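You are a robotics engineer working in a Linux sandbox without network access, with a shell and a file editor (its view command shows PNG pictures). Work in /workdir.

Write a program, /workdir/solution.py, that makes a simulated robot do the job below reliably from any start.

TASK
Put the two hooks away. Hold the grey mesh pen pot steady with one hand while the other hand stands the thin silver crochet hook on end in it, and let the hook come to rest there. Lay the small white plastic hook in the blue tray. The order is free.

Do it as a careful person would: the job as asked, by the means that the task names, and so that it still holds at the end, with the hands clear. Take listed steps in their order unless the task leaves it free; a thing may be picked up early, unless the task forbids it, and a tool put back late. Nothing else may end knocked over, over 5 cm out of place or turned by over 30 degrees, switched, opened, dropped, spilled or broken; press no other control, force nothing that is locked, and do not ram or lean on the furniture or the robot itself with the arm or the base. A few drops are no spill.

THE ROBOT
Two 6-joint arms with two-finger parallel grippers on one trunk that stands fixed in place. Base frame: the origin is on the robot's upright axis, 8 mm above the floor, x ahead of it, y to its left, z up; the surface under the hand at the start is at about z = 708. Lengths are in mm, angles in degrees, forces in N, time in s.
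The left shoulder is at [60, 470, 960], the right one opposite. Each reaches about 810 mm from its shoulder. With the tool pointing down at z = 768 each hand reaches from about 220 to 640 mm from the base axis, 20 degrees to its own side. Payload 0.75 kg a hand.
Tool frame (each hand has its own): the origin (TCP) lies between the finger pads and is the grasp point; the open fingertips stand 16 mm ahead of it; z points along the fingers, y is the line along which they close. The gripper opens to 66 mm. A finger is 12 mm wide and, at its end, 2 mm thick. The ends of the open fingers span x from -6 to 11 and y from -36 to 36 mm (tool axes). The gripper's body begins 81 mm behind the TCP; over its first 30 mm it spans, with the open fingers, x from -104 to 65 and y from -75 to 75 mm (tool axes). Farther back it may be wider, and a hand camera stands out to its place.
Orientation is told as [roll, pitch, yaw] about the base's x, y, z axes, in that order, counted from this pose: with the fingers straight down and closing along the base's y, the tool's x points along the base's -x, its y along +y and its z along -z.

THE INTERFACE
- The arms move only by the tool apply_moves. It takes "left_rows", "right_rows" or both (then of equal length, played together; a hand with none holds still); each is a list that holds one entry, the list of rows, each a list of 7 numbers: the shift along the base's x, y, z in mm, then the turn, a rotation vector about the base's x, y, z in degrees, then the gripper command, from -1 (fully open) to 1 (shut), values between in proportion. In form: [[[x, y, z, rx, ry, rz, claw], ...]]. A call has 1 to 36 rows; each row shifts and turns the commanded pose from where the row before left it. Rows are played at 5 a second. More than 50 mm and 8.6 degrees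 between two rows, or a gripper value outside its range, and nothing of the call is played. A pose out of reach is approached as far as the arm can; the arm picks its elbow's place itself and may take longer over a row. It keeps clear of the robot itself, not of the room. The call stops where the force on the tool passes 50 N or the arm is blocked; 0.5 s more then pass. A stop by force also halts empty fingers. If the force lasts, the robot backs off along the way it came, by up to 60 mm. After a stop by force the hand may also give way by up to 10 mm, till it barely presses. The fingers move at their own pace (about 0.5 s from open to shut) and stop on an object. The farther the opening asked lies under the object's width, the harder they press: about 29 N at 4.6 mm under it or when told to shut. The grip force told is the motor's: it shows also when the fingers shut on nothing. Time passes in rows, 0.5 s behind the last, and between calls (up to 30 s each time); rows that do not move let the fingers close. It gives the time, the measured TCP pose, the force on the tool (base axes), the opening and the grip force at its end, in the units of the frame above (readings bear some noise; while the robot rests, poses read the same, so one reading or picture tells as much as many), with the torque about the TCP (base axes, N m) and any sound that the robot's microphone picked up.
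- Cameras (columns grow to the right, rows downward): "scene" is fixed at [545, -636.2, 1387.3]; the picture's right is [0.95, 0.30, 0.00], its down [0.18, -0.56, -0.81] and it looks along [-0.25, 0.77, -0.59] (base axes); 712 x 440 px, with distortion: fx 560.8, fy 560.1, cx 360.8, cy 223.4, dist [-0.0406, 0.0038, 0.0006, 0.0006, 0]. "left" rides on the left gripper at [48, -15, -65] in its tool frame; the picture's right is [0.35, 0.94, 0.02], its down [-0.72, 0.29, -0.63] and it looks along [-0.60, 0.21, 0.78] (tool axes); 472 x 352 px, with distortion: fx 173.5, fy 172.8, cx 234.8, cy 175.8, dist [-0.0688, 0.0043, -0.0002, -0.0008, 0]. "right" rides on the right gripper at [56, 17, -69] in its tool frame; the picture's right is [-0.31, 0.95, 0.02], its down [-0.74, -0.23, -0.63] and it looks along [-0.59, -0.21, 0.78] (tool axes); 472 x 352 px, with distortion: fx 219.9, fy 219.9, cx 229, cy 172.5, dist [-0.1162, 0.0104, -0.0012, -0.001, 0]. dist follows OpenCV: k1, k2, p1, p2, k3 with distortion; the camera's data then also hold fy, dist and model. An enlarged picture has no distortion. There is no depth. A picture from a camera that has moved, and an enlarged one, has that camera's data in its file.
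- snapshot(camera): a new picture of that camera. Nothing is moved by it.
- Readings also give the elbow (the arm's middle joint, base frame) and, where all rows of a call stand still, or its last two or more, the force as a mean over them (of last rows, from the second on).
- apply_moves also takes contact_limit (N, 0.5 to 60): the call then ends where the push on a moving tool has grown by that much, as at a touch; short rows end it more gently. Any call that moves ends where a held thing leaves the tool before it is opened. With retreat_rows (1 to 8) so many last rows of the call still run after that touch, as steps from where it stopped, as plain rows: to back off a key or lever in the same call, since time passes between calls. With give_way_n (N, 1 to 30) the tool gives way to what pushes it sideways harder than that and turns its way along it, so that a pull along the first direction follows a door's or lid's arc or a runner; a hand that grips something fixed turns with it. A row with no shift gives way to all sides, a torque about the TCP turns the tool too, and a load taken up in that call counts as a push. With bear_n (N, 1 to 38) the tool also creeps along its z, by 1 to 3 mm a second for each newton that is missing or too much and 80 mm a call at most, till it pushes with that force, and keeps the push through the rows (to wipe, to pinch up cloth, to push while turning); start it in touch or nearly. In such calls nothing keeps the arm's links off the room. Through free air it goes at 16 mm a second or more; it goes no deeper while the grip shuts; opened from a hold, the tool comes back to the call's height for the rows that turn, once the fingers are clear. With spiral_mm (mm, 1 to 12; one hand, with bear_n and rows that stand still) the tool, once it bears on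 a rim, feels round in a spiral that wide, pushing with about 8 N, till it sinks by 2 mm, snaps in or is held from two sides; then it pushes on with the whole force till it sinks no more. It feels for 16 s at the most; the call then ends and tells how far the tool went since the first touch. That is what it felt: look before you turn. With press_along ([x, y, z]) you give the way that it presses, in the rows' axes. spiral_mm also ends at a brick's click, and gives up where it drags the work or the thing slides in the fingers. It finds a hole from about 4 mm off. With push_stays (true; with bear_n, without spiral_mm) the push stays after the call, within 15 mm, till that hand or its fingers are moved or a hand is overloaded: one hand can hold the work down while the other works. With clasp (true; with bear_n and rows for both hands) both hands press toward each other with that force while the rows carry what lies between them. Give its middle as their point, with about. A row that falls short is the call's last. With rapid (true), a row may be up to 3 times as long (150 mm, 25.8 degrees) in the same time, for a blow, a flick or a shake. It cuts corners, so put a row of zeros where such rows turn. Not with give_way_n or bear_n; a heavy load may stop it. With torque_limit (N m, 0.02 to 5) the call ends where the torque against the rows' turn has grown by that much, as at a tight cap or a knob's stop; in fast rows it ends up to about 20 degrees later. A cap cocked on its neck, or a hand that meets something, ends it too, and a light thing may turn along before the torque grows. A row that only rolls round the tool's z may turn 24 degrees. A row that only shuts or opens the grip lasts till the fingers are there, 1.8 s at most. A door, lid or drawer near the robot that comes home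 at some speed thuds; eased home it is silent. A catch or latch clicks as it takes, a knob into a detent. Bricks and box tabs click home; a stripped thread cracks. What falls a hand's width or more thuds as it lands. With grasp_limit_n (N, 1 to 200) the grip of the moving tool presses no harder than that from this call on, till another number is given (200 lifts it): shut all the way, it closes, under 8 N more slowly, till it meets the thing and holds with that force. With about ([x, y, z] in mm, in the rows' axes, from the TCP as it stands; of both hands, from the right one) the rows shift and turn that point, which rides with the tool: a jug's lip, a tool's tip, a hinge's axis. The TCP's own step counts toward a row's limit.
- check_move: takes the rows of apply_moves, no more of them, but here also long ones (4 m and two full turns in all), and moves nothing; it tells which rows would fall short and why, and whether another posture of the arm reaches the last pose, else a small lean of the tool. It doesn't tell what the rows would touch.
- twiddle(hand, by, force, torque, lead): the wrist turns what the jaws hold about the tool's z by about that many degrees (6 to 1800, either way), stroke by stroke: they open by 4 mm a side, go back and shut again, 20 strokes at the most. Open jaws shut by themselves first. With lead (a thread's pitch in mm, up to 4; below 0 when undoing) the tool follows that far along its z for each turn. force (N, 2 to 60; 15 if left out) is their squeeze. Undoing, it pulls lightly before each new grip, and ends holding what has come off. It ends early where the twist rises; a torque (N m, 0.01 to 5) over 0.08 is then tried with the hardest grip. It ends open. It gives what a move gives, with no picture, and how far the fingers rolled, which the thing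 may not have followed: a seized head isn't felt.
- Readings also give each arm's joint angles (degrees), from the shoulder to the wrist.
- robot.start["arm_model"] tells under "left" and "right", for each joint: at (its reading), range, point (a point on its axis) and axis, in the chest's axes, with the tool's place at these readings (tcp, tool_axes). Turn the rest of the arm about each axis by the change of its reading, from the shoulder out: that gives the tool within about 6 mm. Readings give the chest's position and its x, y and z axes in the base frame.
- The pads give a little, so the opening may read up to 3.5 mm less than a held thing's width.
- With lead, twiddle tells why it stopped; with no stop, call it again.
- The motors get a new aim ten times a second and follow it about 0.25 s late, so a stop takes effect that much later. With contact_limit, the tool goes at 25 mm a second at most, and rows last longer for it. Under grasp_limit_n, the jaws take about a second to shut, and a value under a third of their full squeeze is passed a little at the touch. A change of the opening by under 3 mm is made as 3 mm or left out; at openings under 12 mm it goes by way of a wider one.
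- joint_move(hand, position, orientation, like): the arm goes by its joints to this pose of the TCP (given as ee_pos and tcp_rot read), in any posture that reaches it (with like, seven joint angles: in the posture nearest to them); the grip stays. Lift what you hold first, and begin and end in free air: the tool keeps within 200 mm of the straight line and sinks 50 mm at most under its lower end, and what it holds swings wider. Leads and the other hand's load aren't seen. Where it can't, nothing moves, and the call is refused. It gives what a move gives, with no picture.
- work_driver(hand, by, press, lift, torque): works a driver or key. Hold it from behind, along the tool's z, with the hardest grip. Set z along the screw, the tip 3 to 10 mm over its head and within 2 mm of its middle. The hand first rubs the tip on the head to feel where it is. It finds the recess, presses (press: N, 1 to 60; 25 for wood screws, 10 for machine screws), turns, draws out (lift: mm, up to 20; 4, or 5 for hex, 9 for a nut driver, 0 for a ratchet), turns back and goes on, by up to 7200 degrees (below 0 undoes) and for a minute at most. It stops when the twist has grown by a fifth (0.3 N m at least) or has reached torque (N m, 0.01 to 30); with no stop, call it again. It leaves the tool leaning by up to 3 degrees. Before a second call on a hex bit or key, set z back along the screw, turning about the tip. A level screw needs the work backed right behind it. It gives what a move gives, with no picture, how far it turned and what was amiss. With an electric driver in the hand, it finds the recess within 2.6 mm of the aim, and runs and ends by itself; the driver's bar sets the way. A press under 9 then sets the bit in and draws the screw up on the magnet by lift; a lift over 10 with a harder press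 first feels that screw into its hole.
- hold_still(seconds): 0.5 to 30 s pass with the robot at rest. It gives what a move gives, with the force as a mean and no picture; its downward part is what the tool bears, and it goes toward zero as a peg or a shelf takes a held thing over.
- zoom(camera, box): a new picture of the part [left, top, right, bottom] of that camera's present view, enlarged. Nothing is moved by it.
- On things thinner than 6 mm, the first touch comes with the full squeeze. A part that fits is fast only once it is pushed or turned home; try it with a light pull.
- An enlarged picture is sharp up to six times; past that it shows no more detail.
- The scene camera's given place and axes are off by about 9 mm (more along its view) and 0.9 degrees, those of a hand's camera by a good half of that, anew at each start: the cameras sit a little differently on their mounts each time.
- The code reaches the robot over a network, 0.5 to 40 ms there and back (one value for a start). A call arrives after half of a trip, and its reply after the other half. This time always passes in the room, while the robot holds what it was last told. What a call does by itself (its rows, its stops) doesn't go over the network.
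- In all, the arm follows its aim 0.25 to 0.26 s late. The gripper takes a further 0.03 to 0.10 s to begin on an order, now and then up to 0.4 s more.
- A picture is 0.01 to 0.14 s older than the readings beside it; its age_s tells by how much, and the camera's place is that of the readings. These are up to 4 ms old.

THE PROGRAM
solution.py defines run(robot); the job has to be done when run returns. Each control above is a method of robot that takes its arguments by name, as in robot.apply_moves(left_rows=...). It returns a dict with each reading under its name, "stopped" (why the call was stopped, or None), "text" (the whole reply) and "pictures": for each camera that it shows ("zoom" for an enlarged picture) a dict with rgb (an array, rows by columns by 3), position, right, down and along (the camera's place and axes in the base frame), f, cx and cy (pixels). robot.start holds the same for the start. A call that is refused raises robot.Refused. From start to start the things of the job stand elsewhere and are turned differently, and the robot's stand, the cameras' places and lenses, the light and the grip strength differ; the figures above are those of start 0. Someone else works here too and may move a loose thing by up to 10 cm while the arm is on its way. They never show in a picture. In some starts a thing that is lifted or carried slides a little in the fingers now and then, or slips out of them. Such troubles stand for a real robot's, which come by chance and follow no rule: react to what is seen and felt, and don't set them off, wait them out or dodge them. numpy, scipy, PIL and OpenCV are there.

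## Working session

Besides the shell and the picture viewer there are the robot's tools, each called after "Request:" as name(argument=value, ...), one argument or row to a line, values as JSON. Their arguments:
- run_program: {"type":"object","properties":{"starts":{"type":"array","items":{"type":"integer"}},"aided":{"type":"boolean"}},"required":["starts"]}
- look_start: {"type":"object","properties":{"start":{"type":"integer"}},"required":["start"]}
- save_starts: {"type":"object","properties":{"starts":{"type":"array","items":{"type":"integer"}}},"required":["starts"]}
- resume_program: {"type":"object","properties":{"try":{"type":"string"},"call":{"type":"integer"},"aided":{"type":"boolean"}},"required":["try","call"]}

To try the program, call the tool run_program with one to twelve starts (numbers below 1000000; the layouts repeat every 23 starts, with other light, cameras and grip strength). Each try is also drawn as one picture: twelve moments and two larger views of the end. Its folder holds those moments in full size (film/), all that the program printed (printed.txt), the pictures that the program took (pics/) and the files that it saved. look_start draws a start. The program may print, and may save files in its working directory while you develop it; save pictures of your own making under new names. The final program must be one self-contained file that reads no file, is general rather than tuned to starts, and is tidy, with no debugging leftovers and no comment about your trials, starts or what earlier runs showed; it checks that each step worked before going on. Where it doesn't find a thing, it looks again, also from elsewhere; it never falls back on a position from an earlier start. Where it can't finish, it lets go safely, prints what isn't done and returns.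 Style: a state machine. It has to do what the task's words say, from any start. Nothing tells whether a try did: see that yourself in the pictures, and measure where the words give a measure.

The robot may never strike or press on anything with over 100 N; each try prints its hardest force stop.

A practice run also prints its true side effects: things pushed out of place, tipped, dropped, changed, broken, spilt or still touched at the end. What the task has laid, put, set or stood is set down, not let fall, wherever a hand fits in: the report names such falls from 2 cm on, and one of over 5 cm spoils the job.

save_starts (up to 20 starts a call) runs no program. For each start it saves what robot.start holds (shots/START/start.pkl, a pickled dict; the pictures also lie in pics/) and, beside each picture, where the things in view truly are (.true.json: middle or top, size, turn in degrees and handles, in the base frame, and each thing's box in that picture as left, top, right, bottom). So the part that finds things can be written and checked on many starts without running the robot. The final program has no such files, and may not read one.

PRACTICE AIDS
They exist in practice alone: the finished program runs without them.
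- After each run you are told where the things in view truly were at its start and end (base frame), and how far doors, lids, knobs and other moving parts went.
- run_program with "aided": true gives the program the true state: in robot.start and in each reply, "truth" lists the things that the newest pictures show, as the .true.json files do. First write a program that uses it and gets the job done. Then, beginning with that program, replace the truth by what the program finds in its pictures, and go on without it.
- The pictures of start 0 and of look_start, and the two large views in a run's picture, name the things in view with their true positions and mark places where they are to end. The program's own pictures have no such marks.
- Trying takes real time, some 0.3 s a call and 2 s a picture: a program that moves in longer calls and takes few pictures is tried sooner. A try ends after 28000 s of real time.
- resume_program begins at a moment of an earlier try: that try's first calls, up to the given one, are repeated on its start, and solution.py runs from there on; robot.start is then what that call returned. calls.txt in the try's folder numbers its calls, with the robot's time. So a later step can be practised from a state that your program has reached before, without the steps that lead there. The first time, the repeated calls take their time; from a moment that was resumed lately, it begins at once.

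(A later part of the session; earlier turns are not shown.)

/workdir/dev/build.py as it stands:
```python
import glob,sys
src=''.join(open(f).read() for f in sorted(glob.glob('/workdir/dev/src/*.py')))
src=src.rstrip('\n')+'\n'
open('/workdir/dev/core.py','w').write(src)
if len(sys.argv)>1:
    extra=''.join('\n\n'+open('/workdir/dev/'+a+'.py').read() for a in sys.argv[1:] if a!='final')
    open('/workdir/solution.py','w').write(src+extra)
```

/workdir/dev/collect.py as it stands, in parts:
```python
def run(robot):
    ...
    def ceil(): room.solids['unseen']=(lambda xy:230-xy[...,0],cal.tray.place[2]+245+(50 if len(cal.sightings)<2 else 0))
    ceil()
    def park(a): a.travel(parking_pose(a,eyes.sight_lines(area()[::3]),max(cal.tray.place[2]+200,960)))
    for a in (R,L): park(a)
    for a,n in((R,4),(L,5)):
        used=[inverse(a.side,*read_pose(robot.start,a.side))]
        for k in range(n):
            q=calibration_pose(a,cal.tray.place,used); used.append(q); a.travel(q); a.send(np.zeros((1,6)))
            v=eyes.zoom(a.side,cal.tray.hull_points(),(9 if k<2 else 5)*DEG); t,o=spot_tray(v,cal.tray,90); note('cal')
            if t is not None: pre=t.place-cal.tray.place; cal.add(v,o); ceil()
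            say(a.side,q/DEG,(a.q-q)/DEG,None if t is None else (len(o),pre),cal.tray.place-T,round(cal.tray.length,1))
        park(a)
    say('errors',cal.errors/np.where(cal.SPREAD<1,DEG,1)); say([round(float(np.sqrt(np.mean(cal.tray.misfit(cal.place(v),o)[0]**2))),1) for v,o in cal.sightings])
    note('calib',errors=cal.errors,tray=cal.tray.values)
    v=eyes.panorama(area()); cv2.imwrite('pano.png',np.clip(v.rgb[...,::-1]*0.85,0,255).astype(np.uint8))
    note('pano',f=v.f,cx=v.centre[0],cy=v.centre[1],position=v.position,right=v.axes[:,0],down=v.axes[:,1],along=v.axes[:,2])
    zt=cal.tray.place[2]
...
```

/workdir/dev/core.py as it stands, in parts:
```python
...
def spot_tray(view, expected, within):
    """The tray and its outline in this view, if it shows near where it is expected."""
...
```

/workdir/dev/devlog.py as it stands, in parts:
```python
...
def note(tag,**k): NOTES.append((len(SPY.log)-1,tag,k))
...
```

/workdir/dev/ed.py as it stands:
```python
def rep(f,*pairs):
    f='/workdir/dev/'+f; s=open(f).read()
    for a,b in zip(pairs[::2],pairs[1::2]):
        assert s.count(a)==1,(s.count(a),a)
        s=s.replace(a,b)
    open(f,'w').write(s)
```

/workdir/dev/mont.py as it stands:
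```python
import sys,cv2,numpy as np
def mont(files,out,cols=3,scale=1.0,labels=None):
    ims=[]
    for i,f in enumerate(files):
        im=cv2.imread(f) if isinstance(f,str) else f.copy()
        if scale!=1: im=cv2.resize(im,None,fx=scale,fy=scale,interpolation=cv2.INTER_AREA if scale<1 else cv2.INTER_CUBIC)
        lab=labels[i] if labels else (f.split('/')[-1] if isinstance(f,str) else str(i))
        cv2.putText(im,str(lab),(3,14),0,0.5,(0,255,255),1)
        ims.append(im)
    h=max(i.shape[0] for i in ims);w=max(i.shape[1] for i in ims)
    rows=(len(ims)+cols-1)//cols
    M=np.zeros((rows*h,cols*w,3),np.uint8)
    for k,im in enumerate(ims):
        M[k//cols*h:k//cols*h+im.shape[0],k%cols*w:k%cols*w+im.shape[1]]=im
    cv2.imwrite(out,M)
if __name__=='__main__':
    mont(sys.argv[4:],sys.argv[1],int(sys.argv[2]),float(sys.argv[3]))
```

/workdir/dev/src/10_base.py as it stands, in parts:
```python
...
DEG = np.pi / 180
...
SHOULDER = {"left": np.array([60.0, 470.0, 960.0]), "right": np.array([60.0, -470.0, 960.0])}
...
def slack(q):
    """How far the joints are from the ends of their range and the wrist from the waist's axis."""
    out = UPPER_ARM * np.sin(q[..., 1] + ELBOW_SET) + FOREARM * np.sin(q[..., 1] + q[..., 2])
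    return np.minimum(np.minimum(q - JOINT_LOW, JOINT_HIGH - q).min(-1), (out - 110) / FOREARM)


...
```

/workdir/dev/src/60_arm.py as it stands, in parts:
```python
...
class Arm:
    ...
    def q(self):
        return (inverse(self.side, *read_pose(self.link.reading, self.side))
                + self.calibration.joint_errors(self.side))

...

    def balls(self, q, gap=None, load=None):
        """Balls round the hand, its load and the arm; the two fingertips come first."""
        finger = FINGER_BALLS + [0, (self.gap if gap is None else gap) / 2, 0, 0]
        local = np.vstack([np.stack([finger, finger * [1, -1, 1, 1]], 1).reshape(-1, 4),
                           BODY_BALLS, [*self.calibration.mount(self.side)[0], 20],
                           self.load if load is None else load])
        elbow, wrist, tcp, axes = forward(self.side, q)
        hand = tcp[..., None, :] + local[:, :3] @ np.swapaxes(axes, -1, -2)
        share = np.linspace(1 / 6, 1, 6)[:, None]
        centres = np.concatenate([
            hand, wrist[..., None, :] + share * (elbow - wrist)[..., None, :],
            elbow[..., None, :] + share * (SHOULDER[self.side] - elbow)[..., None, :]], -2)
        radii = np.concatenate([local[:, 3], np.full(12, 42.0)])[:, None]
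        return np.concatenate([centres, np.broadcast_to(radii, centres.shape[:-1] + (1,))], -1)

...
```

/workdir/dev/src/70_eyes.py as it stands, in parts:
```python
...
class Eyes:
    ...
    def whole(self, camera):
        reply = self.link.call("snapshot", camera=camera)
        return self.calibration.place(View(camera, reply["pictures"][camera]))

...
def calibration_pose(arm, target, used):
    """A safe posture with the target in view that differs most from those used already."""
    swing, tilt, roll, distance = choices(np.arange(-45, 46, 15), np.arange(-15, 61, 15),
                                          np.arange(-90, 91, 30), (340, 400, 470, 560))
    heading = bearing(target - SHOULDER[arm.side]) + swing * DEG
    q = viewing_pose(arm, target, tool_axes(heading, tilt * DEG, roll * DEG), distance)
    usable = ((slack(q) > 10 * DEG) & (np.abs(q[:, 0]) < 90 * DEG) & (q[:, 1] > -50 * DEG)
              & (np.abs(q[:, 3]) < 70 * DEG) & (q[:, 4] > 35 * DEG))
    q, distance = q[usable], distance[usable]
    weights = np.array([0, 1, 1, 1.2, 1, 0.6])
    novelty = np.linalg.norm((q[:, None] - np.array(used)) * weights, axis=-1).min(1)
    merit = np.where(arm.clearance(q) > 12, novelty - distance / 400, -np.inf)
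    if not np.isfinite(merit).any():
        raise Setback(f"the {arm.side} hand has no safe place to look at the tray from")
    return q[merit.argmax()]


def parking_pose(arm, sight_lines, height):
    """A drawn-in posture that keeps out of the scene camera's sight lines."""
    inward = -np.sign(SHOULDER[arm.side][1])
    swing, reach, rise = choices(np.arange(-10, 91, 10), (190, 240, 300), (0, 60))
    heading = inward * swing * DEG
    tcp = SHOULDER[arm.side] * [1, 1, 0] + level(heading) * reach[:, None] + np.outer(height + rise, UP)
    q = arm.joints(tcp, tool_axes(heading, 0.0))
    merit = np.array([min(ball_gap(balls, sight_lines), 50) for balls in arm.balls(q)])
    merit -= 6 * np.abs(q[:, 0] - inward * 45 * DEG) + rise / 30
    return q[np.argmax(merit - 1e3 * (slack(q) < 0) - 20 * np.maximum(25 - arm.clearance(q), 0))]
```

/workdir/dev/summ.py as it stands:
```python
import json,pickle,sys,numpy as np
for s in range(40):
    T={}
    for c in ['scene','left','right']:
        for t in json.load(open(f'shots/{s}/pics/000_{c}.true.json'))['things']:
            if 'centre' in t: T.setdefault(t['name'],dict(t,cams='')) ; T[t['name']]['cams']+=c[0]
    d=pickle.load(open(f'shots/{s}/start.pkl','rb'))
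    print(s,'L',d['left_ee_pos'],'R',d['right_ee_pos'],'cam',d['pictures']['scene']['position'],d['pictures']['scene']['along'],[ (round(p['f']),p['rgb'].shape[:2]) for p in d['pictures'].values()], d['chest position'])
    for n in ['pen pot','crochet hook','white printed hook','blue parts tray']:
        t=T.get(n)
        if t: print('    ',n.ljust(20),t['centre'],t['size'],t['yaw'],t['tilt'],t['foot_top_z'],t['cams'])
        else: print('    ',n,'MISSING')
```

```bash
cd /workdir && python3 dev/summ.py | head -30; python3 dev/mont.py tmp/a.png 3 1.0 runs/008_start12/pics/0{52,53,54,57,62,68}_zoom.png runs/008_start12/pics/058_left.png runs/008_start12/pics/063_left.png runs/008_start12/pics/069_right.png
```

```text
0 L [347.6, 233.5, 1038.4] R [279.7, -75.7, 1061.2] cam [ 545.  -636.2 1387.3] [-0.2457  0.7694 -0.5896] [(561, (440, 712)), (220, (352, 472)), (174, (352, 472))] [-0.0, -0.0, 960.0]
     pen pot              [298.0, -66.0, 758.0] [82.0, 82.0, 100.0] -126.0 0 [708.0, 808.0] slr
     crochet hook         [622.0, 141.0, 710.0] [66.0, 112.0, 5.0] -93.0 0 [708.0, 713.0] slr
     white printed hook   [523.0, 181.0, 723.0] [46.0, 16.0, 31.0] 51.0 0 [708.0, 738.0] slr
     blue parts tray      [450.0, 10.0, 720.0] [113.0, 87.0, 24.0] -114.0 0 [708.0, 732.0] slr
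1 L [388.5, 330.9, 1060.4] R [351.5, -45.5, 1027.7] cam [ 802.1  153.9 1667.5] [-0.5748 -0.0072 -0.8183] [(584, (440, 712)), (162, (352, 472)), (150, (352, 472))] [0.0, -0.0, 959.9]
     pen pot              [465.0, -125.0, 857.0] [90.0, 90.0, 110.0] -134.0 0 [803.0, 912.0] slr
     crochet hook         [370.0, 457.0, 806.0] [72.0, 123.0, 6.0] -132.0 0 [803.0, 808.0] slr
     white printed hook   [319.0, 211.0, 819.0] [50.0, 18.0, 34.0] 62.0 0 [803.0, 836.0] slr
     blue parts tray      [442.0, 162.0, 817.0] [131.0, 101.0, 28.0] -3.0 0 [803.0, 831.0] slr
2 L [352.9, 308.7, 1109.0] R [290.1, 8.4, 1040.0] cam [ 911.4  510.9 1411.1] [-0.6877 -0.4143 -0.5962] [(464, (440, 712)), (155, (352, 472)), (152, (352, 472))] [-0.2, 0.2, 960.0]
     pen pot              [410.0, -107.0, 869.0] [87.0, 87.0, 106.0] 72.0 0 [816.0, 922.0] slr
     crochet hook         [437.0, 358.0, 819.0] [70.0, 119.0, 6.0] 151.0 0 [816.0, 822.0] slr
     white printed hook   [332.0, 411.0, 832.0] [49.0, 17.0, 32.0] -8.0 0 [816.0, 848.0] slr
     blue parts tray      [406.0, 129.0, 830.0] [133.0, 103.0, 29.0] -1.0 0 [816.0, 845.0] slr
3 L [293.1, 198.5, 1123.1] R [351.2, -46.0, 1030.6] cam [ 958.4 -142.6 1398.2] [-0.7876  0.2902 -0.5435] [(561, (440, 712)), (162, (352, 472)), (160, (352, 472))] [-0.0, 0.1, 959.9]
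     pen pot              [369.0, -120.0, 873.0] [90.0, 90.0, 110.0] 8.0 0 [818.0, 928.0] slr
     crochet hook         [350.0, 376.0, 821.0] [72.0, 123.0, 6.0] -61.0 0 [818.0, 824.0] slr
     white printed hook   [337.0, 157.0, 835.0] [51.0, 18.0, 34.0] 132.0 0 [818.0, 852.0] slr
     blue parts tray      [475.0, 144.0, 833.0] [131.0, 101.0, 28.0] -75.0 2 [818.0, 849.0] slr
4 L [323.6, 477.9, 1004.1] R [287.5, 30.8, 963.7] cam [ 709.2  832.3 1316.7] [-0.4452 -0.6844 -0.5774] [(439, (440, 712)), (181, (352, 472)), (175, (352, 472))] [0.2, -0.0, 959.8]
     pen pot              [411.0, 42.0, 771.0] [72.0, 72.0, 89.0] -34.0 0 [727.0, 815.0] slr
     crochet hook         [399.0, 481.0, 729.0] [58.0, 99.0, 5.0] 38.0 0 [727.0, 731.0] slr
     white printed hook   [296.0, 427.0, 740.0] [41.0, 14.0, 27.0] 151.0 0 [727.0, 754.0] slr
     blue parts tray      [444.0, 221.0, 739.0] [116.0, 89.0, 25.0] 5.0 0 [727.0, 752.0] slr
5 L [343.2, 365.0, 1103.9] R [395.5, -470.7, 1036.6] cam [ 890.7 -538.1 1548.1] [-0.5793  0.5812 -0.5715] [(601, (440, 712)), (168, (352, 472)), (162, (352, 472))] [-0.1, -0.1, 960.1]
     pen pot              [361.0, -43.0, 833.0] [77.0, 77.0, 94.0] 125.0 0 [786.0, 880.0] slr
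     crochet hook         [353.0, 443.0, 789.0] [62.0, 105.0, 5.0] -8.0 0 [786.0, 791.0] slr
     white printed hook   [345.0, 318.0, 801.0] [43.0, 15.0, 29.0] -120.0 0 [786.0, 815.0] slr
     blue parts tray      [456.0, 209.0, 800.0] [125.0, 96.0, 27.0] 21.0 0 [786.0, 813.0] slrTraceback (most recent call last):
  File "/workdir/dev/summ.py", line 11, in <module>
    if t: print('    ',n.ljust(20),t['centre'],t['size'],t['yaw'],t['tilt'],t['foot_top_z'],t['cams'])
          ~~~~~^^^^^^^^^^^^^^^^^^^^^^^^^^^^^^^^^^^^^^^^^^^^^^^^^^^^^^^^^^^^^^^^^^^^^^^^^^^^^^^^^^^^^^^
BrokenPipeError: [Errno 32] Broken pipe
```

View /workdir/tmp/a.png

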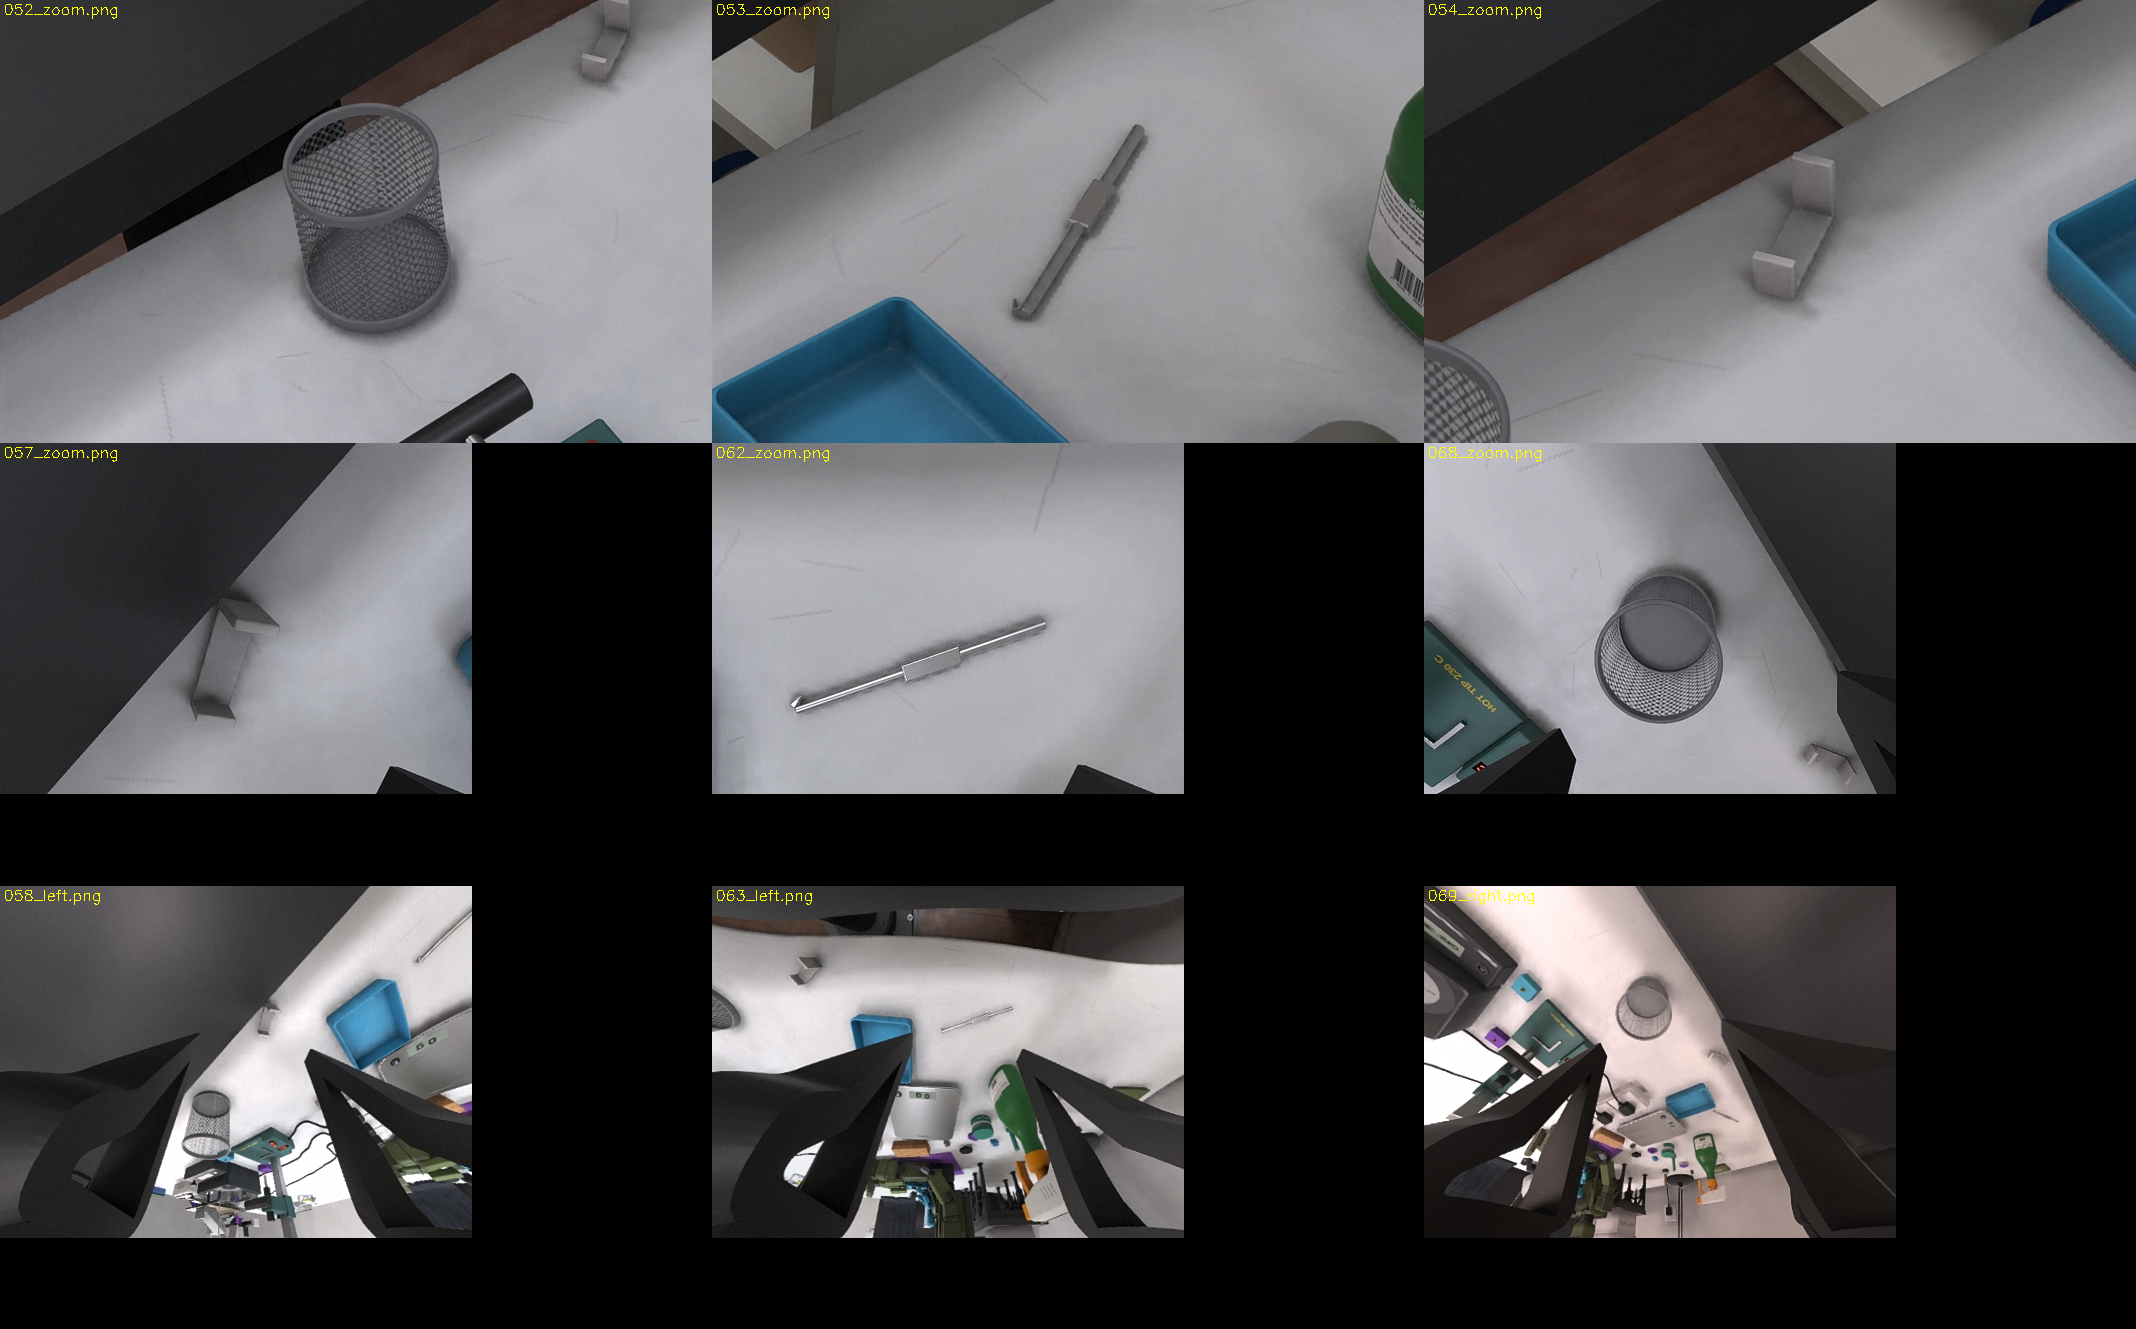

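```bash
cd /workdir/dev && python3 - <<'E'
from ed import rep
rep('src/70_eyes.py',"sight_lines), 50) for","sight_lines), 50.0) for",
"""    usable = ((slack(q) > 10 * DEG) & (np.abs(q[:, 0]) < 90 * DEG) & (q[:, 1] > -50 * DEG)
              & (np.abs(q[:, 3]) < 70 * DEG) & (q[:, 4] > 35 * DEG))""",
"""    usable = ((arm.slack(q) > 10 * DEG) & (q[:, 1] > -50 * DEG)
              & (np.abs(q[:, 3]) < 70 * DEG) & (q[:, 4] > 35 * DEG))""",
"1e3 * (slack(q) < 0)","1e3 * (arm.slack(q) < 0)")
rep('src/60_arm.py',"""    def balls(self, q""","""    def slack(self, q):
        \"\"\"As slack, but the arm also has to stay on the work's side of its shoulder.\"\"\"
        return np.minimum(slack(q), 35 * DEG - q[..., 0] * np.sign(SHOULDER[self.side][1]))

    def balls(self, q""")
rep('collect.py',"t,o=spot_tray(v,cal.tray,90); note('cal')","t,o=spot_tray(v,cal.tray,90); note('cal'); eyes.whole(a.side); note('fingers')")
E
python3 build.py collect devlog && cd .. && python3 -c "import solution"
```

```text
(no output)
```

Request:
run_program(
  starts=[0,18],
  aided=true,
)

```text
start 0: the program ran to its end; ended at 96 s after 65 calls; force stops 0; side effects: none; picture: runs/009_start0/film.png
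truly, at the start (base frame, mm): pen pot middle [298.0, -66.0, 758.0], turned -126.0 degrees; crochet hook middle [622.0, 141.0, 710.0], turned -93.0 degrees; pot top [298.0, -66.0, 712.0], turned -126.0 degrees; white printed hook middle [523.0, 181.0, 723.0], turned 51.0 degrees; blue parts tray top [450.0, 10.0, 710.0], turned 156.0 degrees; blue parts tray middle [450.0, 10.0, 720.0], turned -114.0 degrees; press handle middle [461.0, -350.0, 842.0], slid to -0.0 (shut 0.0, open 42.0); press heater switch middle [462.0, -252.0, 739.0], turned to -12.0 degrees (shut -12.0, open 12.0); press cord middle [541.0, -205.0, 726.0]; press plug middle [598.0, -127.0, 747.0], turned -41.0 degrees
truly, at the end (base frame, mm): pen pot middle [298.0, -66.0, 758.0], turned -126.0 degrees; crochet hook middle [622.0, 141.0, 710.0], turned -93.0 degrees; pot top [298.0, -66.0, 712.0], turned -126.0 degrees; white printed hook middle [523.0, 181.0, 723.0], turned 51.0 degrees; blue parts tray top [450.0, 10.0, 710.0], turned 156.0 degrees; blue parts tray middle [450.0, 10.0, 720.0], turned -114.0 degrees; press heater switch middle [462.0, -252.0, 739.0], turned to -12.0 degrees (shut -12.0, open 12.0); press handle middle [461.0, -350.0, 842.0], slid to -0.0 (shut 0.0, open 42.0); brass insert middle [346.0, -375.0, 729.0], slid to 0.0 (shut 0.0, open 5.0); blue mounting block middle [346.0, -375.0, 717.0], turned -41.0 degrees; press cord middle [541.0, -205.0, 726.0]; insert press middle [466.0, -330.0, 809.0], turned -41.0 degrees; press plug middle [598.0, -127.0, 747.0], turned -41.0 degrees
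truly, parts that move: press handle slides from 0 (shut) to 42 (open) mm: -0 at the start, -0 to -0 on the way, -0 at the end; press heater switch turns from -12 (shut) to 12 (open) degrees: -12 at the start, -12 to -12 on the way, -12 at the end; dryer start key slides from 0 (shut) to 1 (open) mm: -0 at the start, -0 to -0 on the way, -0 at the end; dryer heat dial turns from 0 (shut) to 90 (open) degrees: 0 at the start, 0 to 0 on the way, 0 at the end; dryer lid turns from 0 (shut) to 100 (open) degrees: -0 at the start, -0 to -0 on the way, -0 at the end; light strip switch turns from -12 (shut) to 12 (open) degrees: 12 at the start, 12 to 12 on the way, 12 at the end; brass insert slides from 0 (shut) to 5 (open) mm: 0 at the start, 0 to 0 on the way, 0 at the end; kitchen scale tare button slides from 0 (shut) to 2 (open) mm: -0 at the start, -0 to -0 on the way, -0 at the end

start 18: the program ran to its end; ended at 110 s after 67 calls; force stops 0; side effects: none; picture: runs/009_start18/film.png
truly, at the start (base frame, mm): pen pot middle [241.0, 41.0, 769.0], turned 117.0 degrees; crochet hook middle [377.0, 397.0, 727.0], turned 85.0 degrees; pot top [241.0, 41.0, 728.0], turned 117.0 degrees; white printed hook middle [372.0, 279.0, 738.0], turned -165.0 degrees; blue parts tray top [387.0, 144.0, 727.0], turned 109.0 degrees; dryer heat dial middle [487.0, -371.0, 775.0], turned to 0.0 degrees (shut 0.0, open 90.0); light strip switch middle [542.0, -489.0, 779.0], turned to 12.0 degrees (shut -12.0, open 12.0); heat key middle [540.0, -513.0, 776.0], slid to -0.0 (shut 0.0, open 1.0); model dial middle [563.0, -505.0, 785.0], turned to 0.0 degrees (shut 0.0, open 90.0); plate cleaner bottle trigger middle [509.0, 498.0, 899.0], turned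 to -0.0 degrees (shut 0.0, open 20.0); stop key middle [538.0, -562.0, 776.0], slid to -0.0 (shut 0.0, open 1.0); filament guide tube middle [701.0, -446.0, 933.0]; printer power switch middle [563.0, -582.0, 779.0], turned to 12.0 degrees (shut -12.0, open 12.0); grey phone stand middle [676.0, -521.0, 842.0], turned -2.0 degrees; dryer lid middle [598.0, -315.0, 801.0], turned to -0.0 degrees (shut 0.0, open 100.0); plate cleaner bottle middle [480.0, 506.0, 833.0], turned 165.0 degrees
truly, at the end (base frame, mm): pen pot middle [241.0, 41.0, 769.0], turned 117.0 degrees; crochet hook middle [377.0, 397.0, 727.0], turned 85.0 degrees; pot top [241.0, 41.0, 728.0], turned 117.0 degrees; white printed hook middle [372.0, 279.0, 738.0], turned -165.0 degrees; blue parts tray top [387.0, 144.0, 727.0], turned 109.0 degrees; blue parts tray middle [387.0, 144.0, 737.0], turned -161.0 degrees; plate cleaner bottle trigger middle [509.0, 498.0, 899.0], turned to -0.0 degrees (shut 0.0, open 20.0); plate cleaner bottle middle [480.0, 506.0, 833.0], turned 165.0 degrees; kitchen scale tare button middle [472.0, 302.0, 743.0], slid to -0.0 (shut 0.0, open 2.0); press heater switch middle [495.0, -17.0, 757.0], turned to -12.0 degrees (shut -12.0, open 12.0); blue mounting block middle [421.0, -171.0, 734.0], turned 44.0 degrees; press handle middle [557.0, -96.0, 862.0], slid to -0.0 (shut 0.0, open 43.0); press plug middle [523.0, 171.0, 765.0], turned -2.0 degrees; press cord middle [527.0, 71.0, 744.0]; kitchen scale middle [564.0, 338.0, 733.0], turned -101.0 degrees; insert press middle [548.0, -77.0, 828.0], turned -2.0 degrees
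truly, parts that move: dryer heat dial turns from 0 (shut) to 90 (open) degrees: 0 at the start, 0 to 0 on the way, 0 at the end; light strip switch turns from -12 (shut) to 12 (open) degrees: 12 at the start, 12 to 12 on the way, 12 at the end; heat key slides from 0 (shut) to 1 (open) mm: -0 at the start, -0 to -0 on the way, -0 at the end; model dial turns from 0 (shut) to 90 (open) degrees: 0 at the start, 0 to 0 on the way, 0 at the end; plate cleaner bottle trigger turns from 0 (shut) to 20 (open) degrees: -0 at the start, -0 to -0 on the way, -0 at the end; stop key slides from 0 (shut) to 1 (open) mm: -0 at the start, -0 to -0 on the way, -0 at the end; printer power switch turns from -12 (shut) to 12 (open) degrees: 12 at the start, 12 to 12 on the way, 12 at the end; dryer lid turns from 0 (shut) to 100 (open) degrees: -0 at the start, -0 to -0 on the way, -0 at the end
```

Request:
run_program(
  starts=[3,4,7,10,11,16,22],
  aided=true,
)

```text
start 3: the program ran to its end; ended at 105 s after 67 calls; force stops 0; side effects: none; picture: runs/010_start3/film.png
truly, at the start (base frame, mm): pen pot middle [369.0, -120.0, 873.0], turned 8.0 degrees; crochet hook middle [350.0, 376.0, 821.0], turned -61.0 degrees; pot top [369.0, -120.0, 822.0], turned 8.0 degrees; white printed hook middle [337.0, 157.0, 835.0], turned 132.0 degrees; blue parts tray top [476.0, 144.0, 822.0], turned -165.0 degrees; press heater switch middle [586.0, -77.0, 854.0], turned to -12.0 degrees (shut -12.0, open 12.0); blue parts tray middle [475.0, 144.0, 833.0], turned -75.0 degrees; press cord middle [611.0, 24.0, 839.0]; press handle middle [664.0, -157.0, 970.0], slid to -0.0 (shut 0.0, open 48.0); press plug middle [595.0, 133.0, 863.0], turned 4.0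 degrees; insert press middle [652.0, -137.0, 933.0], turned 4.0 degrees; kitchen scale tare button middle [542.0, 268.0, 838.0], slid to -0.0 (shut 0.0, open 2.0); blue mounting block middle [591.0, -270.0, 829.0], turned 4.0 degrees; dryer plug middle [691.0, 139.0, 863.0], turned 4.0 degrees
truly, at the end (base frame, mm): pen pot middle [369.0, -120.0, 873.0], turned 8.0 degrees; crochet hook middle [350.0, 376.0, 821.0], turned -61.0 degrees; pot top [369.0, -120.0, 822.0], turned 8.0 degrees; white printed hook middle [337.0, 157.0, 835.0], turned 132.0 degrees; blue parts tray top [476.0, 144.0, 822.0], turned -165.0 degrees; press handle middle [664.0, -157.0, 970.0], slid to -0.0 (shut 0.0, open 48.0); press heater switch middle [586.0, -77.0, 854.0], turned to -12.0 degrees (shut -12.0, open 12.0); blue parts tray middle [475.0, 144.0, 833.0], turned -75.0 degrees; kitchen scale tare button middle [542.0, 268.0, 838.0], slid to -0.0 (shut 0.0, open 2.0); blue mounting block middle [591.0, -270.0, 829.0], turned 4.0 degrees; plate cleaner bottle middle [556.0, 556.0, 938.0], turned -168.0 degrees; dryer start key middle [608.0, -330.0, 863.0], slid to -0.0 (shut 0.0, open 2.0); insert press middle [652.0, -137.0, 933.0], turned 4.0 degrees; press cord middle [611.0, 24.0, 839.0]; plate cleaner bottle trigger middle [588.0, 563.0, 1011.0], turned to -0.0 degrees (shut 0.0, open 20.0)
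truly, parts that move: press heater switch turns from -12 (shut) to 12 (open) degrees: -12 at the start, -12 to -12 on the way, -12 at the end; press handle slides from 0 (shut) to 48 (open) mm: -0 at the start, -0 to -0 on the way, -0 at the end; kitchen scale tare button slides from 0 (shut) to 2 (open) mm: -0 at the start, -0 to -0 on the way, -0 at the end; dryer lid turns from 0 (shut) to 100 (open) degrees: -0 at the start, -0 to -0 on the way, -0 at the end; plate cleaner bottle trigger turns from 0 (shut) to 20 (open) degrees: -0 at the start, -0 to -0 on the way, -0 at the end; dryer start key slides from 0 (shut) to 2 (open) mm: -0 at the start, -0 to -0 on the way, -0 at the end

start 4: the program ran to its end; ended at 108 s after 68 calls; force stops 0; side effects: none; picture: runs/010_start4/film.png
truly, at the start (base frame, mm): pen pot middle [411.0, 42.0, 771.0], turned -34.0 degrees; crochet hook middle [399.0, 481.0, 729.0], turned 38.0 degrees; pot top [411.0, 42.0, 730.0], turned -34.0 degrees; white printed hook middle [296.0, 427.0, 740.0], turned 151.0 degrees; blue parts tray top [444.0, 221.0, 729.0], turned -85.0 degrees; plate cleaner bottle trigger middle [580.0, 508.0, 897.0], turned to -0.0 degrees (shut 0.0, open 20.0); plate cleaner bottle middle [554.0, 520.0, 833.0], turned 156.0 degrees; press heater switch middle [549.0, 34.0, 759.0], turned to -12.0 degrees (shut -12.0, open 12.0); blue parts tray middle [444.0, 221.0, 739.0], turned 5.0 degrees; press handle middle [613.0, -41.0, 862.0], slid to -0.0 (shut 0.0, open 42.0); kitchen scale tare button middle [518.0, 330.0, 745.0], slid to -0.0 (shut 0.0, open 2.0); press cord middle [577.0, 122.0, 745.0]; blue mounting block middle [542.0, -137.0, 736.0], turned 0.0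 degrees; press plug middle [569.0, 219.0, 766.0], turned 0.0 degrees; insert press middle [603.0, -22.0, 828.0], turned 0.0 degrees; kitchen scale middle [597.0, 386.0, 735.0], turned -87.0 degrees
truly, at the end (base frame, mm): pen pot middle [411.0, 42.0, 771.0], turned -34.0 degrees; crochet hook middle [399.0, 481.0, 729.0], turned 38.0 degrees; pot top [411.0, 42.0, 730.0], turned -34.0 degrees; white printed hook middle [296.0, 427.0, 740.0], turned 151.0 degrees; blue parts tray top [444.0, 221.0, 729.0], turned -85.0 degrees; press handle middle [613.0, -41.0, 862.0], slid to -0.0 (shut 0.0, open 42.0); press heater switch middle [549.0, 34.0, 759.0], turned to -12.0 degrees (shut -12.0, open 12.0); blue parts tray middle [444.0, 221.0, 739.0], turned 5.0 degrees; press cord middle [577.0, 122.0, 745.0]; blue mounting block middle [542.0, -137.0, 736.0], turned 0.0 degrees; insert press middle [603.0, -22.0, 828.0], turned 0.0 degrees; dryer start key middle [554.0, -190.0, 766.0], slid to -0.0 (shut 0.0, open 1.0); press plug middle [569.0, 219.0, 766.0], turned 0.0 degrees; kitchen scale tare button middle [518.0, 330.0, 745.0], slid to -0.0 (shut 0.0, open 2.0); plate cleaner bottle middle [554.0, 520.0, 833.0], turned 156.0 degrees; plate cleaner bottle trigger middle [580.0, 508.0, 897.0], turned to -0.0 degrees (shut 0.0, open 20.0)
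truly, parts that move: plate cleaner bottle trigger turns from 0 (shut) to 20 (open) degrees: -0 at the start, -0 to -0 on the way, -0 at the end; press heater switch turns from -12 (shut) to 12 (open) degrees: -12 at the start, -12 to -12 on the way, -12 at the end; press handle slides from 0 (shut) to 42 (open) mm: -0 at the start, -0 to -0 on the way, -0 at the end; kitchen scale tare button slides from 0 (shut) to 2 (open) mm: -0 at the start, -0 to -0 on the way, -0 at the end; dryer heat dial turns from 0 (shut) to 90 (open) degrees: 0 at the start, 0 to 0 on the way, 0 at the end; dryer start key slides from 0 (shut) to 1 (open) mm: -0 at the start, -0 to -0 on the way, -0 at the end; dryer lid turns from 0 (shut) to 100 (open) degrees: -0 at the start, -0 to -0 on the way, -0 at the end

start 7: the program ran to its end; ended at 104 s after 66 calls; force stops 0; side effects: none; picture: runs/010_start7/film.png
truly, at the start (base frame, mm): pen pot middle [459.0, -111.0, 870.0], turned -10.0 degrees; crochet hook middle [494.0, 269.0, 824.0], turned -2.0 degrees; pot top [459.0, -111.0, 825.0], turned -10.0 degrees; white printed hook middle [403.0, 166.0, 836.0], turned -56.0 degrees; blue parts tray top [486.0, 67.0, 824.0], turned 19.0 degrees; dryer heat dial middle [581.0, -562.0, 877.0], turned to 0.0 degrees (shut 0.0, open 90.0); blue parts tray middle [486.0, 67.0, 836.0], turned 109.0 degrees; heat key middle [627.0, -723.0, 879.0], slid to -0.0 (shut 0.0, open 2.0); light strip switch middle [632.0, -697.0, 881.0], turned to 12.0 degrees (shut -12.0, open 12.0); home key middle [624.0, -750.0, 879.0], slid to -0.0 (shut 0.0, open 2.0); stop key middle [621.0, -777.0, 879.0], slid to -0.0 (shut 0.0, open 2.0); print key middle [618.0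, -804.0, 879.0], slid to -0.0 (shut 0.0, open 2.0); model dial middle [654.0, -717.0, 888.0], turned to 0.0 degrees (shut 0.0, open 90.0); printer power switch middle [646.0, -802.0, 881.0], turned to 12.0 degrees (shut -12.0, open 12.0); kitchen scale tare button middle [642.0, 177.0, 842.0], slid to -0.0 (shut 0.0, open 2.0); plate cleaner bottle middle [675.0, 432.0, 942.0], turned -158.0 degrees
truly, at the end (base frame, mm): pen pot middle [459.0, -111.0, 870.0], turned -10.0 degrees; crochet hook middle [494.0, 269.0, 824.0], turned -2.0 degrees; pot top [459.0, -111.0, 825.0], turned -10.0 degrees; white printed hook middle [403.0, 166.0, 836.0], turned -56.0 degrees; blue parts tray top [486.0, 67.0, 824.0], turned 19.0 degrees; press heater switch middle [622.0, -171.0, 857.0], turned to -12.0 degrees (shut -12.0, open 12.0); press handle middle [684.0, -264.0, 974.0], slid to -0.0 (shut 0.0, open 48.0); blue parts tray middle [486.0, 67.0, 836.0], turned 109.0 degrees; press cord middle [666.0, -76.0, 843.0]; insert press middle [675.0, -242.0, 936.0], turned -7.0 degrees; brass insert middle [591.0, -361.0, 845.0], slid to 0.0 (shut 0.0, open 6.0); press plug middle [670.0, 34.0, 866.0], turned -7.0 degrees; blue mounting block middle [591.0, -361.0, 832.0], turned -7.0 degrees; dryer start key middle [597.0, -423.0, 866.0], slid to -0.0 (shut 0.0, open 2.0); dryer plug middle [765.0, 22.0, 866.0], turned -7.0 degrees
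truly, parts that move: dryer heat dial turns from 0 (shut) to 90 (open) degrees: 0 at the start, 0 to 0 on the way, 0 at the end; heat key slides from 0 (shut) to 2 (open) mm: -0 at the start, -0 to -0 on the way, -0 at the end; light strip switch turns from -12 (shut) to 12 (open) degrees: 12 at the start, 12 to 12 on the way, 12 at the end; home key slides from 0 (shut) to 2 (open) mm: -0 at the start, -0 to -0 on the way, -0 at the end; stop key slides from 0 (shut) to 2 (open) mm: -0 at the start, -0 to -0 on the way, -0 at the end; print key slides from 0 (shut) to 2 (open) mm: -0 at the start, -0 to -0 on the way, -0 at the end; model dial turns from 0 (shut) to 90 (open) degrees: 0 at the start, 0 to 0 on the way, 0 at the end; printer power switch turns from -12 (shut) to 12 (open) degrees: 12 at the start, 12 to 12 on the way, 12 at the end

start 10: the program ran to its end; ended at 108 s after 67 calls; force stops 0; side effects: none; picture: runs/010_start10/film.png
truly, at the start (base frame, mm): pen pot middle [357.0, -121.0, 850.0], turned 108.0 degrees; crochet hook middle [499.0, 369.0, 805.0], turned -137.0 degrees; pot top [357.0, -121.0, 806.0], turned 108.0 degrees; white printed hook middle [424.0, 240.0, 817.0], turned -19.0 degrees; blue parts tray top [454.0, 97.0, 805.0], turned 27.0 degrees; blue parts tray middle [454.0, 97.0, 816.0], turned 117.0 degrees; kitchen scale tare button middle [600.0, 223.0, 822.0], slid to -0.0 (shut 0.0, open 2.0); press plug middle [659.0, 57.0, 846.0], turned -6.0 degrees; press heater switch middle [614.0, -144.0, 838.0], turned to -12.0 degrees (shut -12.0, open 12.0); plate cleaner bottle middle [640.0, 459.0, 920.0], turned -157.0 degrees; kitchen scale middle [705.0, 246.0, 812.0], turned -110.0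 degrees; blue mounting block middle [533.0, -325.0, 813.0], turned 28.0 degrees; press cord middle [656.0, -51.0, 823.0]; press handle middle [675.0, -235.0, 952.0], slid to -0.0 (shut 0.0, open 47.0)
truly, at the end (base frame, mm): pen pot middle [357.0, -121.0, 850.0], turned 108.0 degrees; crochet hook middle [499.0, 369.0, 805.0], turned -137.0 degrees; pot top [357.0, -121.0, 806.0], turned 108.0 degrees; white printed hook middle [424.0, 240.0, 817.0], turned -19.0 degrees; blue parts tray top [454.0, 97.0, 805.0], turned 27.0 degrees; blue parts tray middle [454.0, 97.0, 816.0], turned 117.0 degrees; press heater switch middle [614.0, -144.0, 838.0], turned to -12.0 degrees (shut -12.0, open 12.0); blue mounting block middle [533.0, -325.0, 813.0], turned 28.0 degrees; press handle middle [675.0, -235.0, 952.0], slid to -0.0 (shut 0.0, open 47.0); press cord middle [656.0, -51.0, 823.0]
truly, parts that move: kitchen scale tare button slides from 0 (shut) to 2 (open) mm: -0 at the start, -0 to -0 on the way, -0 at the end; press heater switch turns from -12 (shut) to 12 (open) degrees: -12 at the start, -12 to -12 on the way, -12 at the end; press handle slides from 0 (shut) to 47 (open) mm: -0 at the start, -0 to -0 on the way, -0 at the end; dryer start key slides from 0 (shut) to 2 (open) mm: -0 at the start, -0 to -0 on the way, -0 at the end; dryer lid turns from 0 (shut) to 100 (open) degrees: -0 at the start, -0 to -0 on the way, -0 at the end

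start 11: the program ran to its end; ended at 104 s after 67 calls; force stops 0; side effects: none; picture: runs/010_start11/film.png
truly, at the start (base frame, mm): pen pot middle [501.0, 23.0, 833.0], turned -105.0 degrees; crochet hook middle [520.0, 278.0, 787.0], turned -150.0 degrees; pot top [501.0, 23.0, 789.0], turned -105.0 degrees; white printed hook middle [405.0, 188.0, 799.0], turned -31.0 degrees; blue parts tray top [525.0, 125.0, 788.0], turned -97.0 degrees; blue parts tray middle [525.0, 125.0, 798.0], turned -7.0 degrees; press heater switch middle [615.0, -111.0, 819.0], turned to -12.0 degrees (shut -12.0, open 12.0); press plug middle [656.0, 86.0, 828.0], turned -5.0 degrees; press cord middle [655.0, -20.0, 805.0]; press handle middle [677.0, -199.0, 931.0], slid to -0.0 (shut 0.0, open 46.0); kitchen scale tare button middle [626.0, 222.0, 804.0], slid to -0.0 (shut 0.0, open 2.0); insert press middle [669.0, -178.0, 895.0], turned -5.0 degrees; plate cleaner bottle trigger middle [674.0, 472.0, 969.0], turned to -0.0 degrees (shut 0.0, open 20.0); blue mounting block middle [591.0, -294.0, 795.0], turned -5.0 degrees; plate cleaner bottle middle [643.0, 476.0, 900.0], turned 173.0 degrees
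truly, at the end (base frame, mm): pen pot middle [501.0, 23.0, 833.0], turned -105.0 degrees; crochet hook middle [520.0, 278.0, 787.0], turned -150.0 degrees; pot top [501.0, 23.0, 789.0], turned -105.0 degrees; white printed hook middle [405.0, 188.0, 799.0], turned -31.0 degrees; blue parts tray top [525.0, 125.0, 788.0], turned -97.0 degrees; blue parts tray middle [525.0, 125.0, 798.0], turned -7.0 degrees; press heater switch middle [615.0, -111.0, 819.0], turned to -12.0 degrees (shut -12.0, open 12.0); press plug middle [656.0, 86.0, 828.0], turned -5.0 degrees; press handle middle [677.0, -199.0, 931.0], slid to -0.0 (shut 0.0, open 46.0); press cord middle [655.0, -20.0, 805.0]; insert press middle [669.0, -178.0, 895.0], turned -5.0 degrees; brass insert middle [591.0, -294.0, 807.0], slid to 0.0 (shut 0.0, open 5.0); kitchen scale tare button middle [626.0, 222.0, 804.0], slid to -0.0 (shut 0.0, open 2.0); blue mounting block middle [591.0, -294.0, 795.0], turned -5.0 degrees; dryer plug middle [748.0, 78.0, 828.0], turned -5.0 degrees
truly, parts that move: press heater switch turns from -12 (shut) to 12 (open) degrees: -12 at the start, -12 to -12 on the way, -12 at the end; press handle slides from 0 (shut) to 46 (open) mm: -0 at the start, -0 to -0 on the way, -0 at the end; kitchen scale tare button slides from 0 (shut) to 2 (open) mm: -0 at the start, -0 to -0 on the way, -0 at the end; plate cleaner bottle trigger turns from 0 (shut) to 20 (open) degrees: -0 at the start, -0 to -0 on the way, -0 at the end; dryer start key slides from 0 (shut) to 2 (open) mm: -0 at the start, -0 to -0 on the way, -0 at the end; dryer lid turns from 0 (shut) to 100 (open) degrees: -0 at the start, -0 to -0 on the way, -0 at the end; brass insert slides from 0 (shut)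 to 5 (open) mm: 0 at the start, 0 to 0 on the way, 0 at the end

start 16: the program ran to its end; ended at 108 s after 69 calls; force stops 0; side effects: none; picture: runs/010_start16/film.png
truly, at the start (base frame, mm): pen pot middle [356.0, 51.0, 780.0], turned -81.0 degrees; crochet hook middle [314.0, 427.0, 732.0], turned -177.0 degrees; pot top [356.0, 51.0, 734.0], turned -81.0 degrees; white printed hook middle [225.0, 303.0, 745.0], turned 92.0 degrees; blue parts tray top [362.0, 259.0, 733.0], turned -179.0 degrees; press heater switch middle [484.0, 16.0, 762.0], turned to -12.0 degrees (shut -12.0, open 12.0); plate cleaner bottle trigger middle [484.0, 538.0, 902.0], turned to -0.0 degrees (shut 0.0, open 20.0); press handle middle [545.0, -63.0, 866.0], slid to -0.0 (shut 0.0, open 43.0); press cord middle [517.0, 103.0, 749.0]; blue parts tray middle [362.0, 259.0, 743.0], turned -89.0 degrees; blue mounting block middle [429.0, -153.0, 739.0], turned 10.0 degrees; press plug middle [514.0, 201.0, 770.0], turned -3.0 degrees; insert press middle [537.0, -44.0, 832.0], turned -3.0 degrees; plate cleaner bottle middle [458.0, 552.0, 837.0], turned 152.0 degrees; dryer start key middle [479.0, -211.0, 770.0], slid to -0.0 (shut 0.0, open 1.0); kitchen scale tare button middle [493.0, 312.0, 748.0], slid to -0.0 (shut 0.0, open 2.0)
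truly, at the end (base frame, mm): pen pot middle [356.0, 51.0, 780.0], turned -81.0 degrees; crochet hook middle [314.0, 427.0, 732.0], turned -177.0 degrees; pot top [356.0, 51.0, 734.0], turned -81.0 degrees; white printed hook middle [225.0, 303.0, 745.0], turned 92.0 degrees; blue parts tray top [362.0, 259.0, 733.0], turned -179.0 degrees; press handle middle [545.0, -63.0, 866.0], slid to -0.0 (shut 0.0, open 43.0); blue parts tray middle [362.0, 259.0, 743.0], turned -89.0 degrees; press heater switch middle [484.0, 16.0, 762.0], turned to -12.0 degrees (shut -12.0, open 12.0); brass insert middle [429.0, -153.0, 751.0], slid to 0.0 (shut 0.0, open 5.0); blue mounting block middle [429.0, -153.0, 739.0], turned 10.0 degrees; insert press middle [537.0, -44.0, 832.0], turned -3.0 degrees; press cord middle [517.0, 103.0, 749.0]; plate cleaner bottle trigger middle [484.0, 538.0, 902.0], turned to -0.0 degrees (shut 0.0, open 20.0); dryer start key middle [479.0, -211.0, 770.0], slid to -0.0 (shut 0.0, open 1.0); plate cleaner bottle middle [458.0, 552.0, 837.0], turned 152.0 degrees; press plug middle [514.0, 201.0, 770.0], turned -3.0 degrees
truly, parts that move: press heater switch turns from -12 (shut) to 12 (open) degrees: -12 at the start, -12 to -12 on the way, -12 at the end; plate cleaner bottle trigger turns from 0 (shut) to 20 (open) degrees: -0 at the start, -0 to -0 on the way, -0 at the end; press handle slides from 0 (shut) to 43 (open) mm: -0 at the start, -0 to -0 on the way, -0 at the end; dryer start key slides from 0 (shut) to 1 (open) mm: -0 at the start, -0 to -0 on the way, -0 at the end; kitchen scale tare button slides from 0 (shut) to 2 (open) mm: -0 at the start, -0 to -0 on the way, -0 at the end; dryer lid turns from 0 (shut) to 100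 (open) degrees: -0 at the start, -0 to -0 on the way, -0 at the end; brass insert slides from 0 (shut) to 5 (open) mm: 0 at the start, 0 to 0 on the way, 0 at the end; dryer heat dial turns from 0 (shut) to 90 (open) degrees: 0 at the start, 0 to 0 on the way, 0 at the end

start 22: the program crashed; ended at 9 s after 3 calls; force stops 0; side effects: none; picture: runs/010_start22/film.png
truly, at the start (base frame, mm): pen pot middle [626.0, 269.0, 866.0], turned 75.0 degrees; crochet hook middle [403.0, 573.0, 817.0], turned -2.0 degrees; white printed hook middle [355.0, 481.0, 830.0], turned -153.0 degrees; blue parts tray top [541.0, 416.0, 817.0], turned -79.0 degrees; blue parts tray middle [541.0, 416.0, 828.0], turned 11.0 degrees; kitchen scale tare button middle [634.0, 505.0, 835.0], slid to -0.0 (shut 0.0, open 2.0); press plug middle [694.0, 373.0, 859.0], turned 7.0 degrees
truly, at the end (base frame, mm): pen pot middle [626.0, 269.0, 866.0], turned 75.0 degrees; crochet hook middle [403.0, 573.0, 817.0], turned -2.0 degrees; pot top [626.0, 269.0, 818.0], turned 75.0 degrees; white printed hook middle [355.0, 481.0, 830.0], turned -153.0 degrees; blue parts tray top [541.0, 416.0, 817.0], turned -79.0 degrees
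truly, parts that move: kitchen scale tare button slides from 0 (shut) to 2 (open) mm: -0 at the start, -0 to -0 on the way, -0 at the end
Traceback (most recent call last):
  File "solution.py", line 783, in run
    try: _run(SPY)
         ~~~~^^^^^
  File "solution.py", line 736, in run
    q=calibration_pose(a,cal.tray.place,used); used.append(q); a.travel(q); a.send(np.zeros((1,6)))
                                                               ~~~~~~~~^^^
  File "solution.py", line 569, in travel
    raise Setback(f"no clear way was found for the {self.side} arm")
<run_path>.Setback: no clear way was found for the right arm
```

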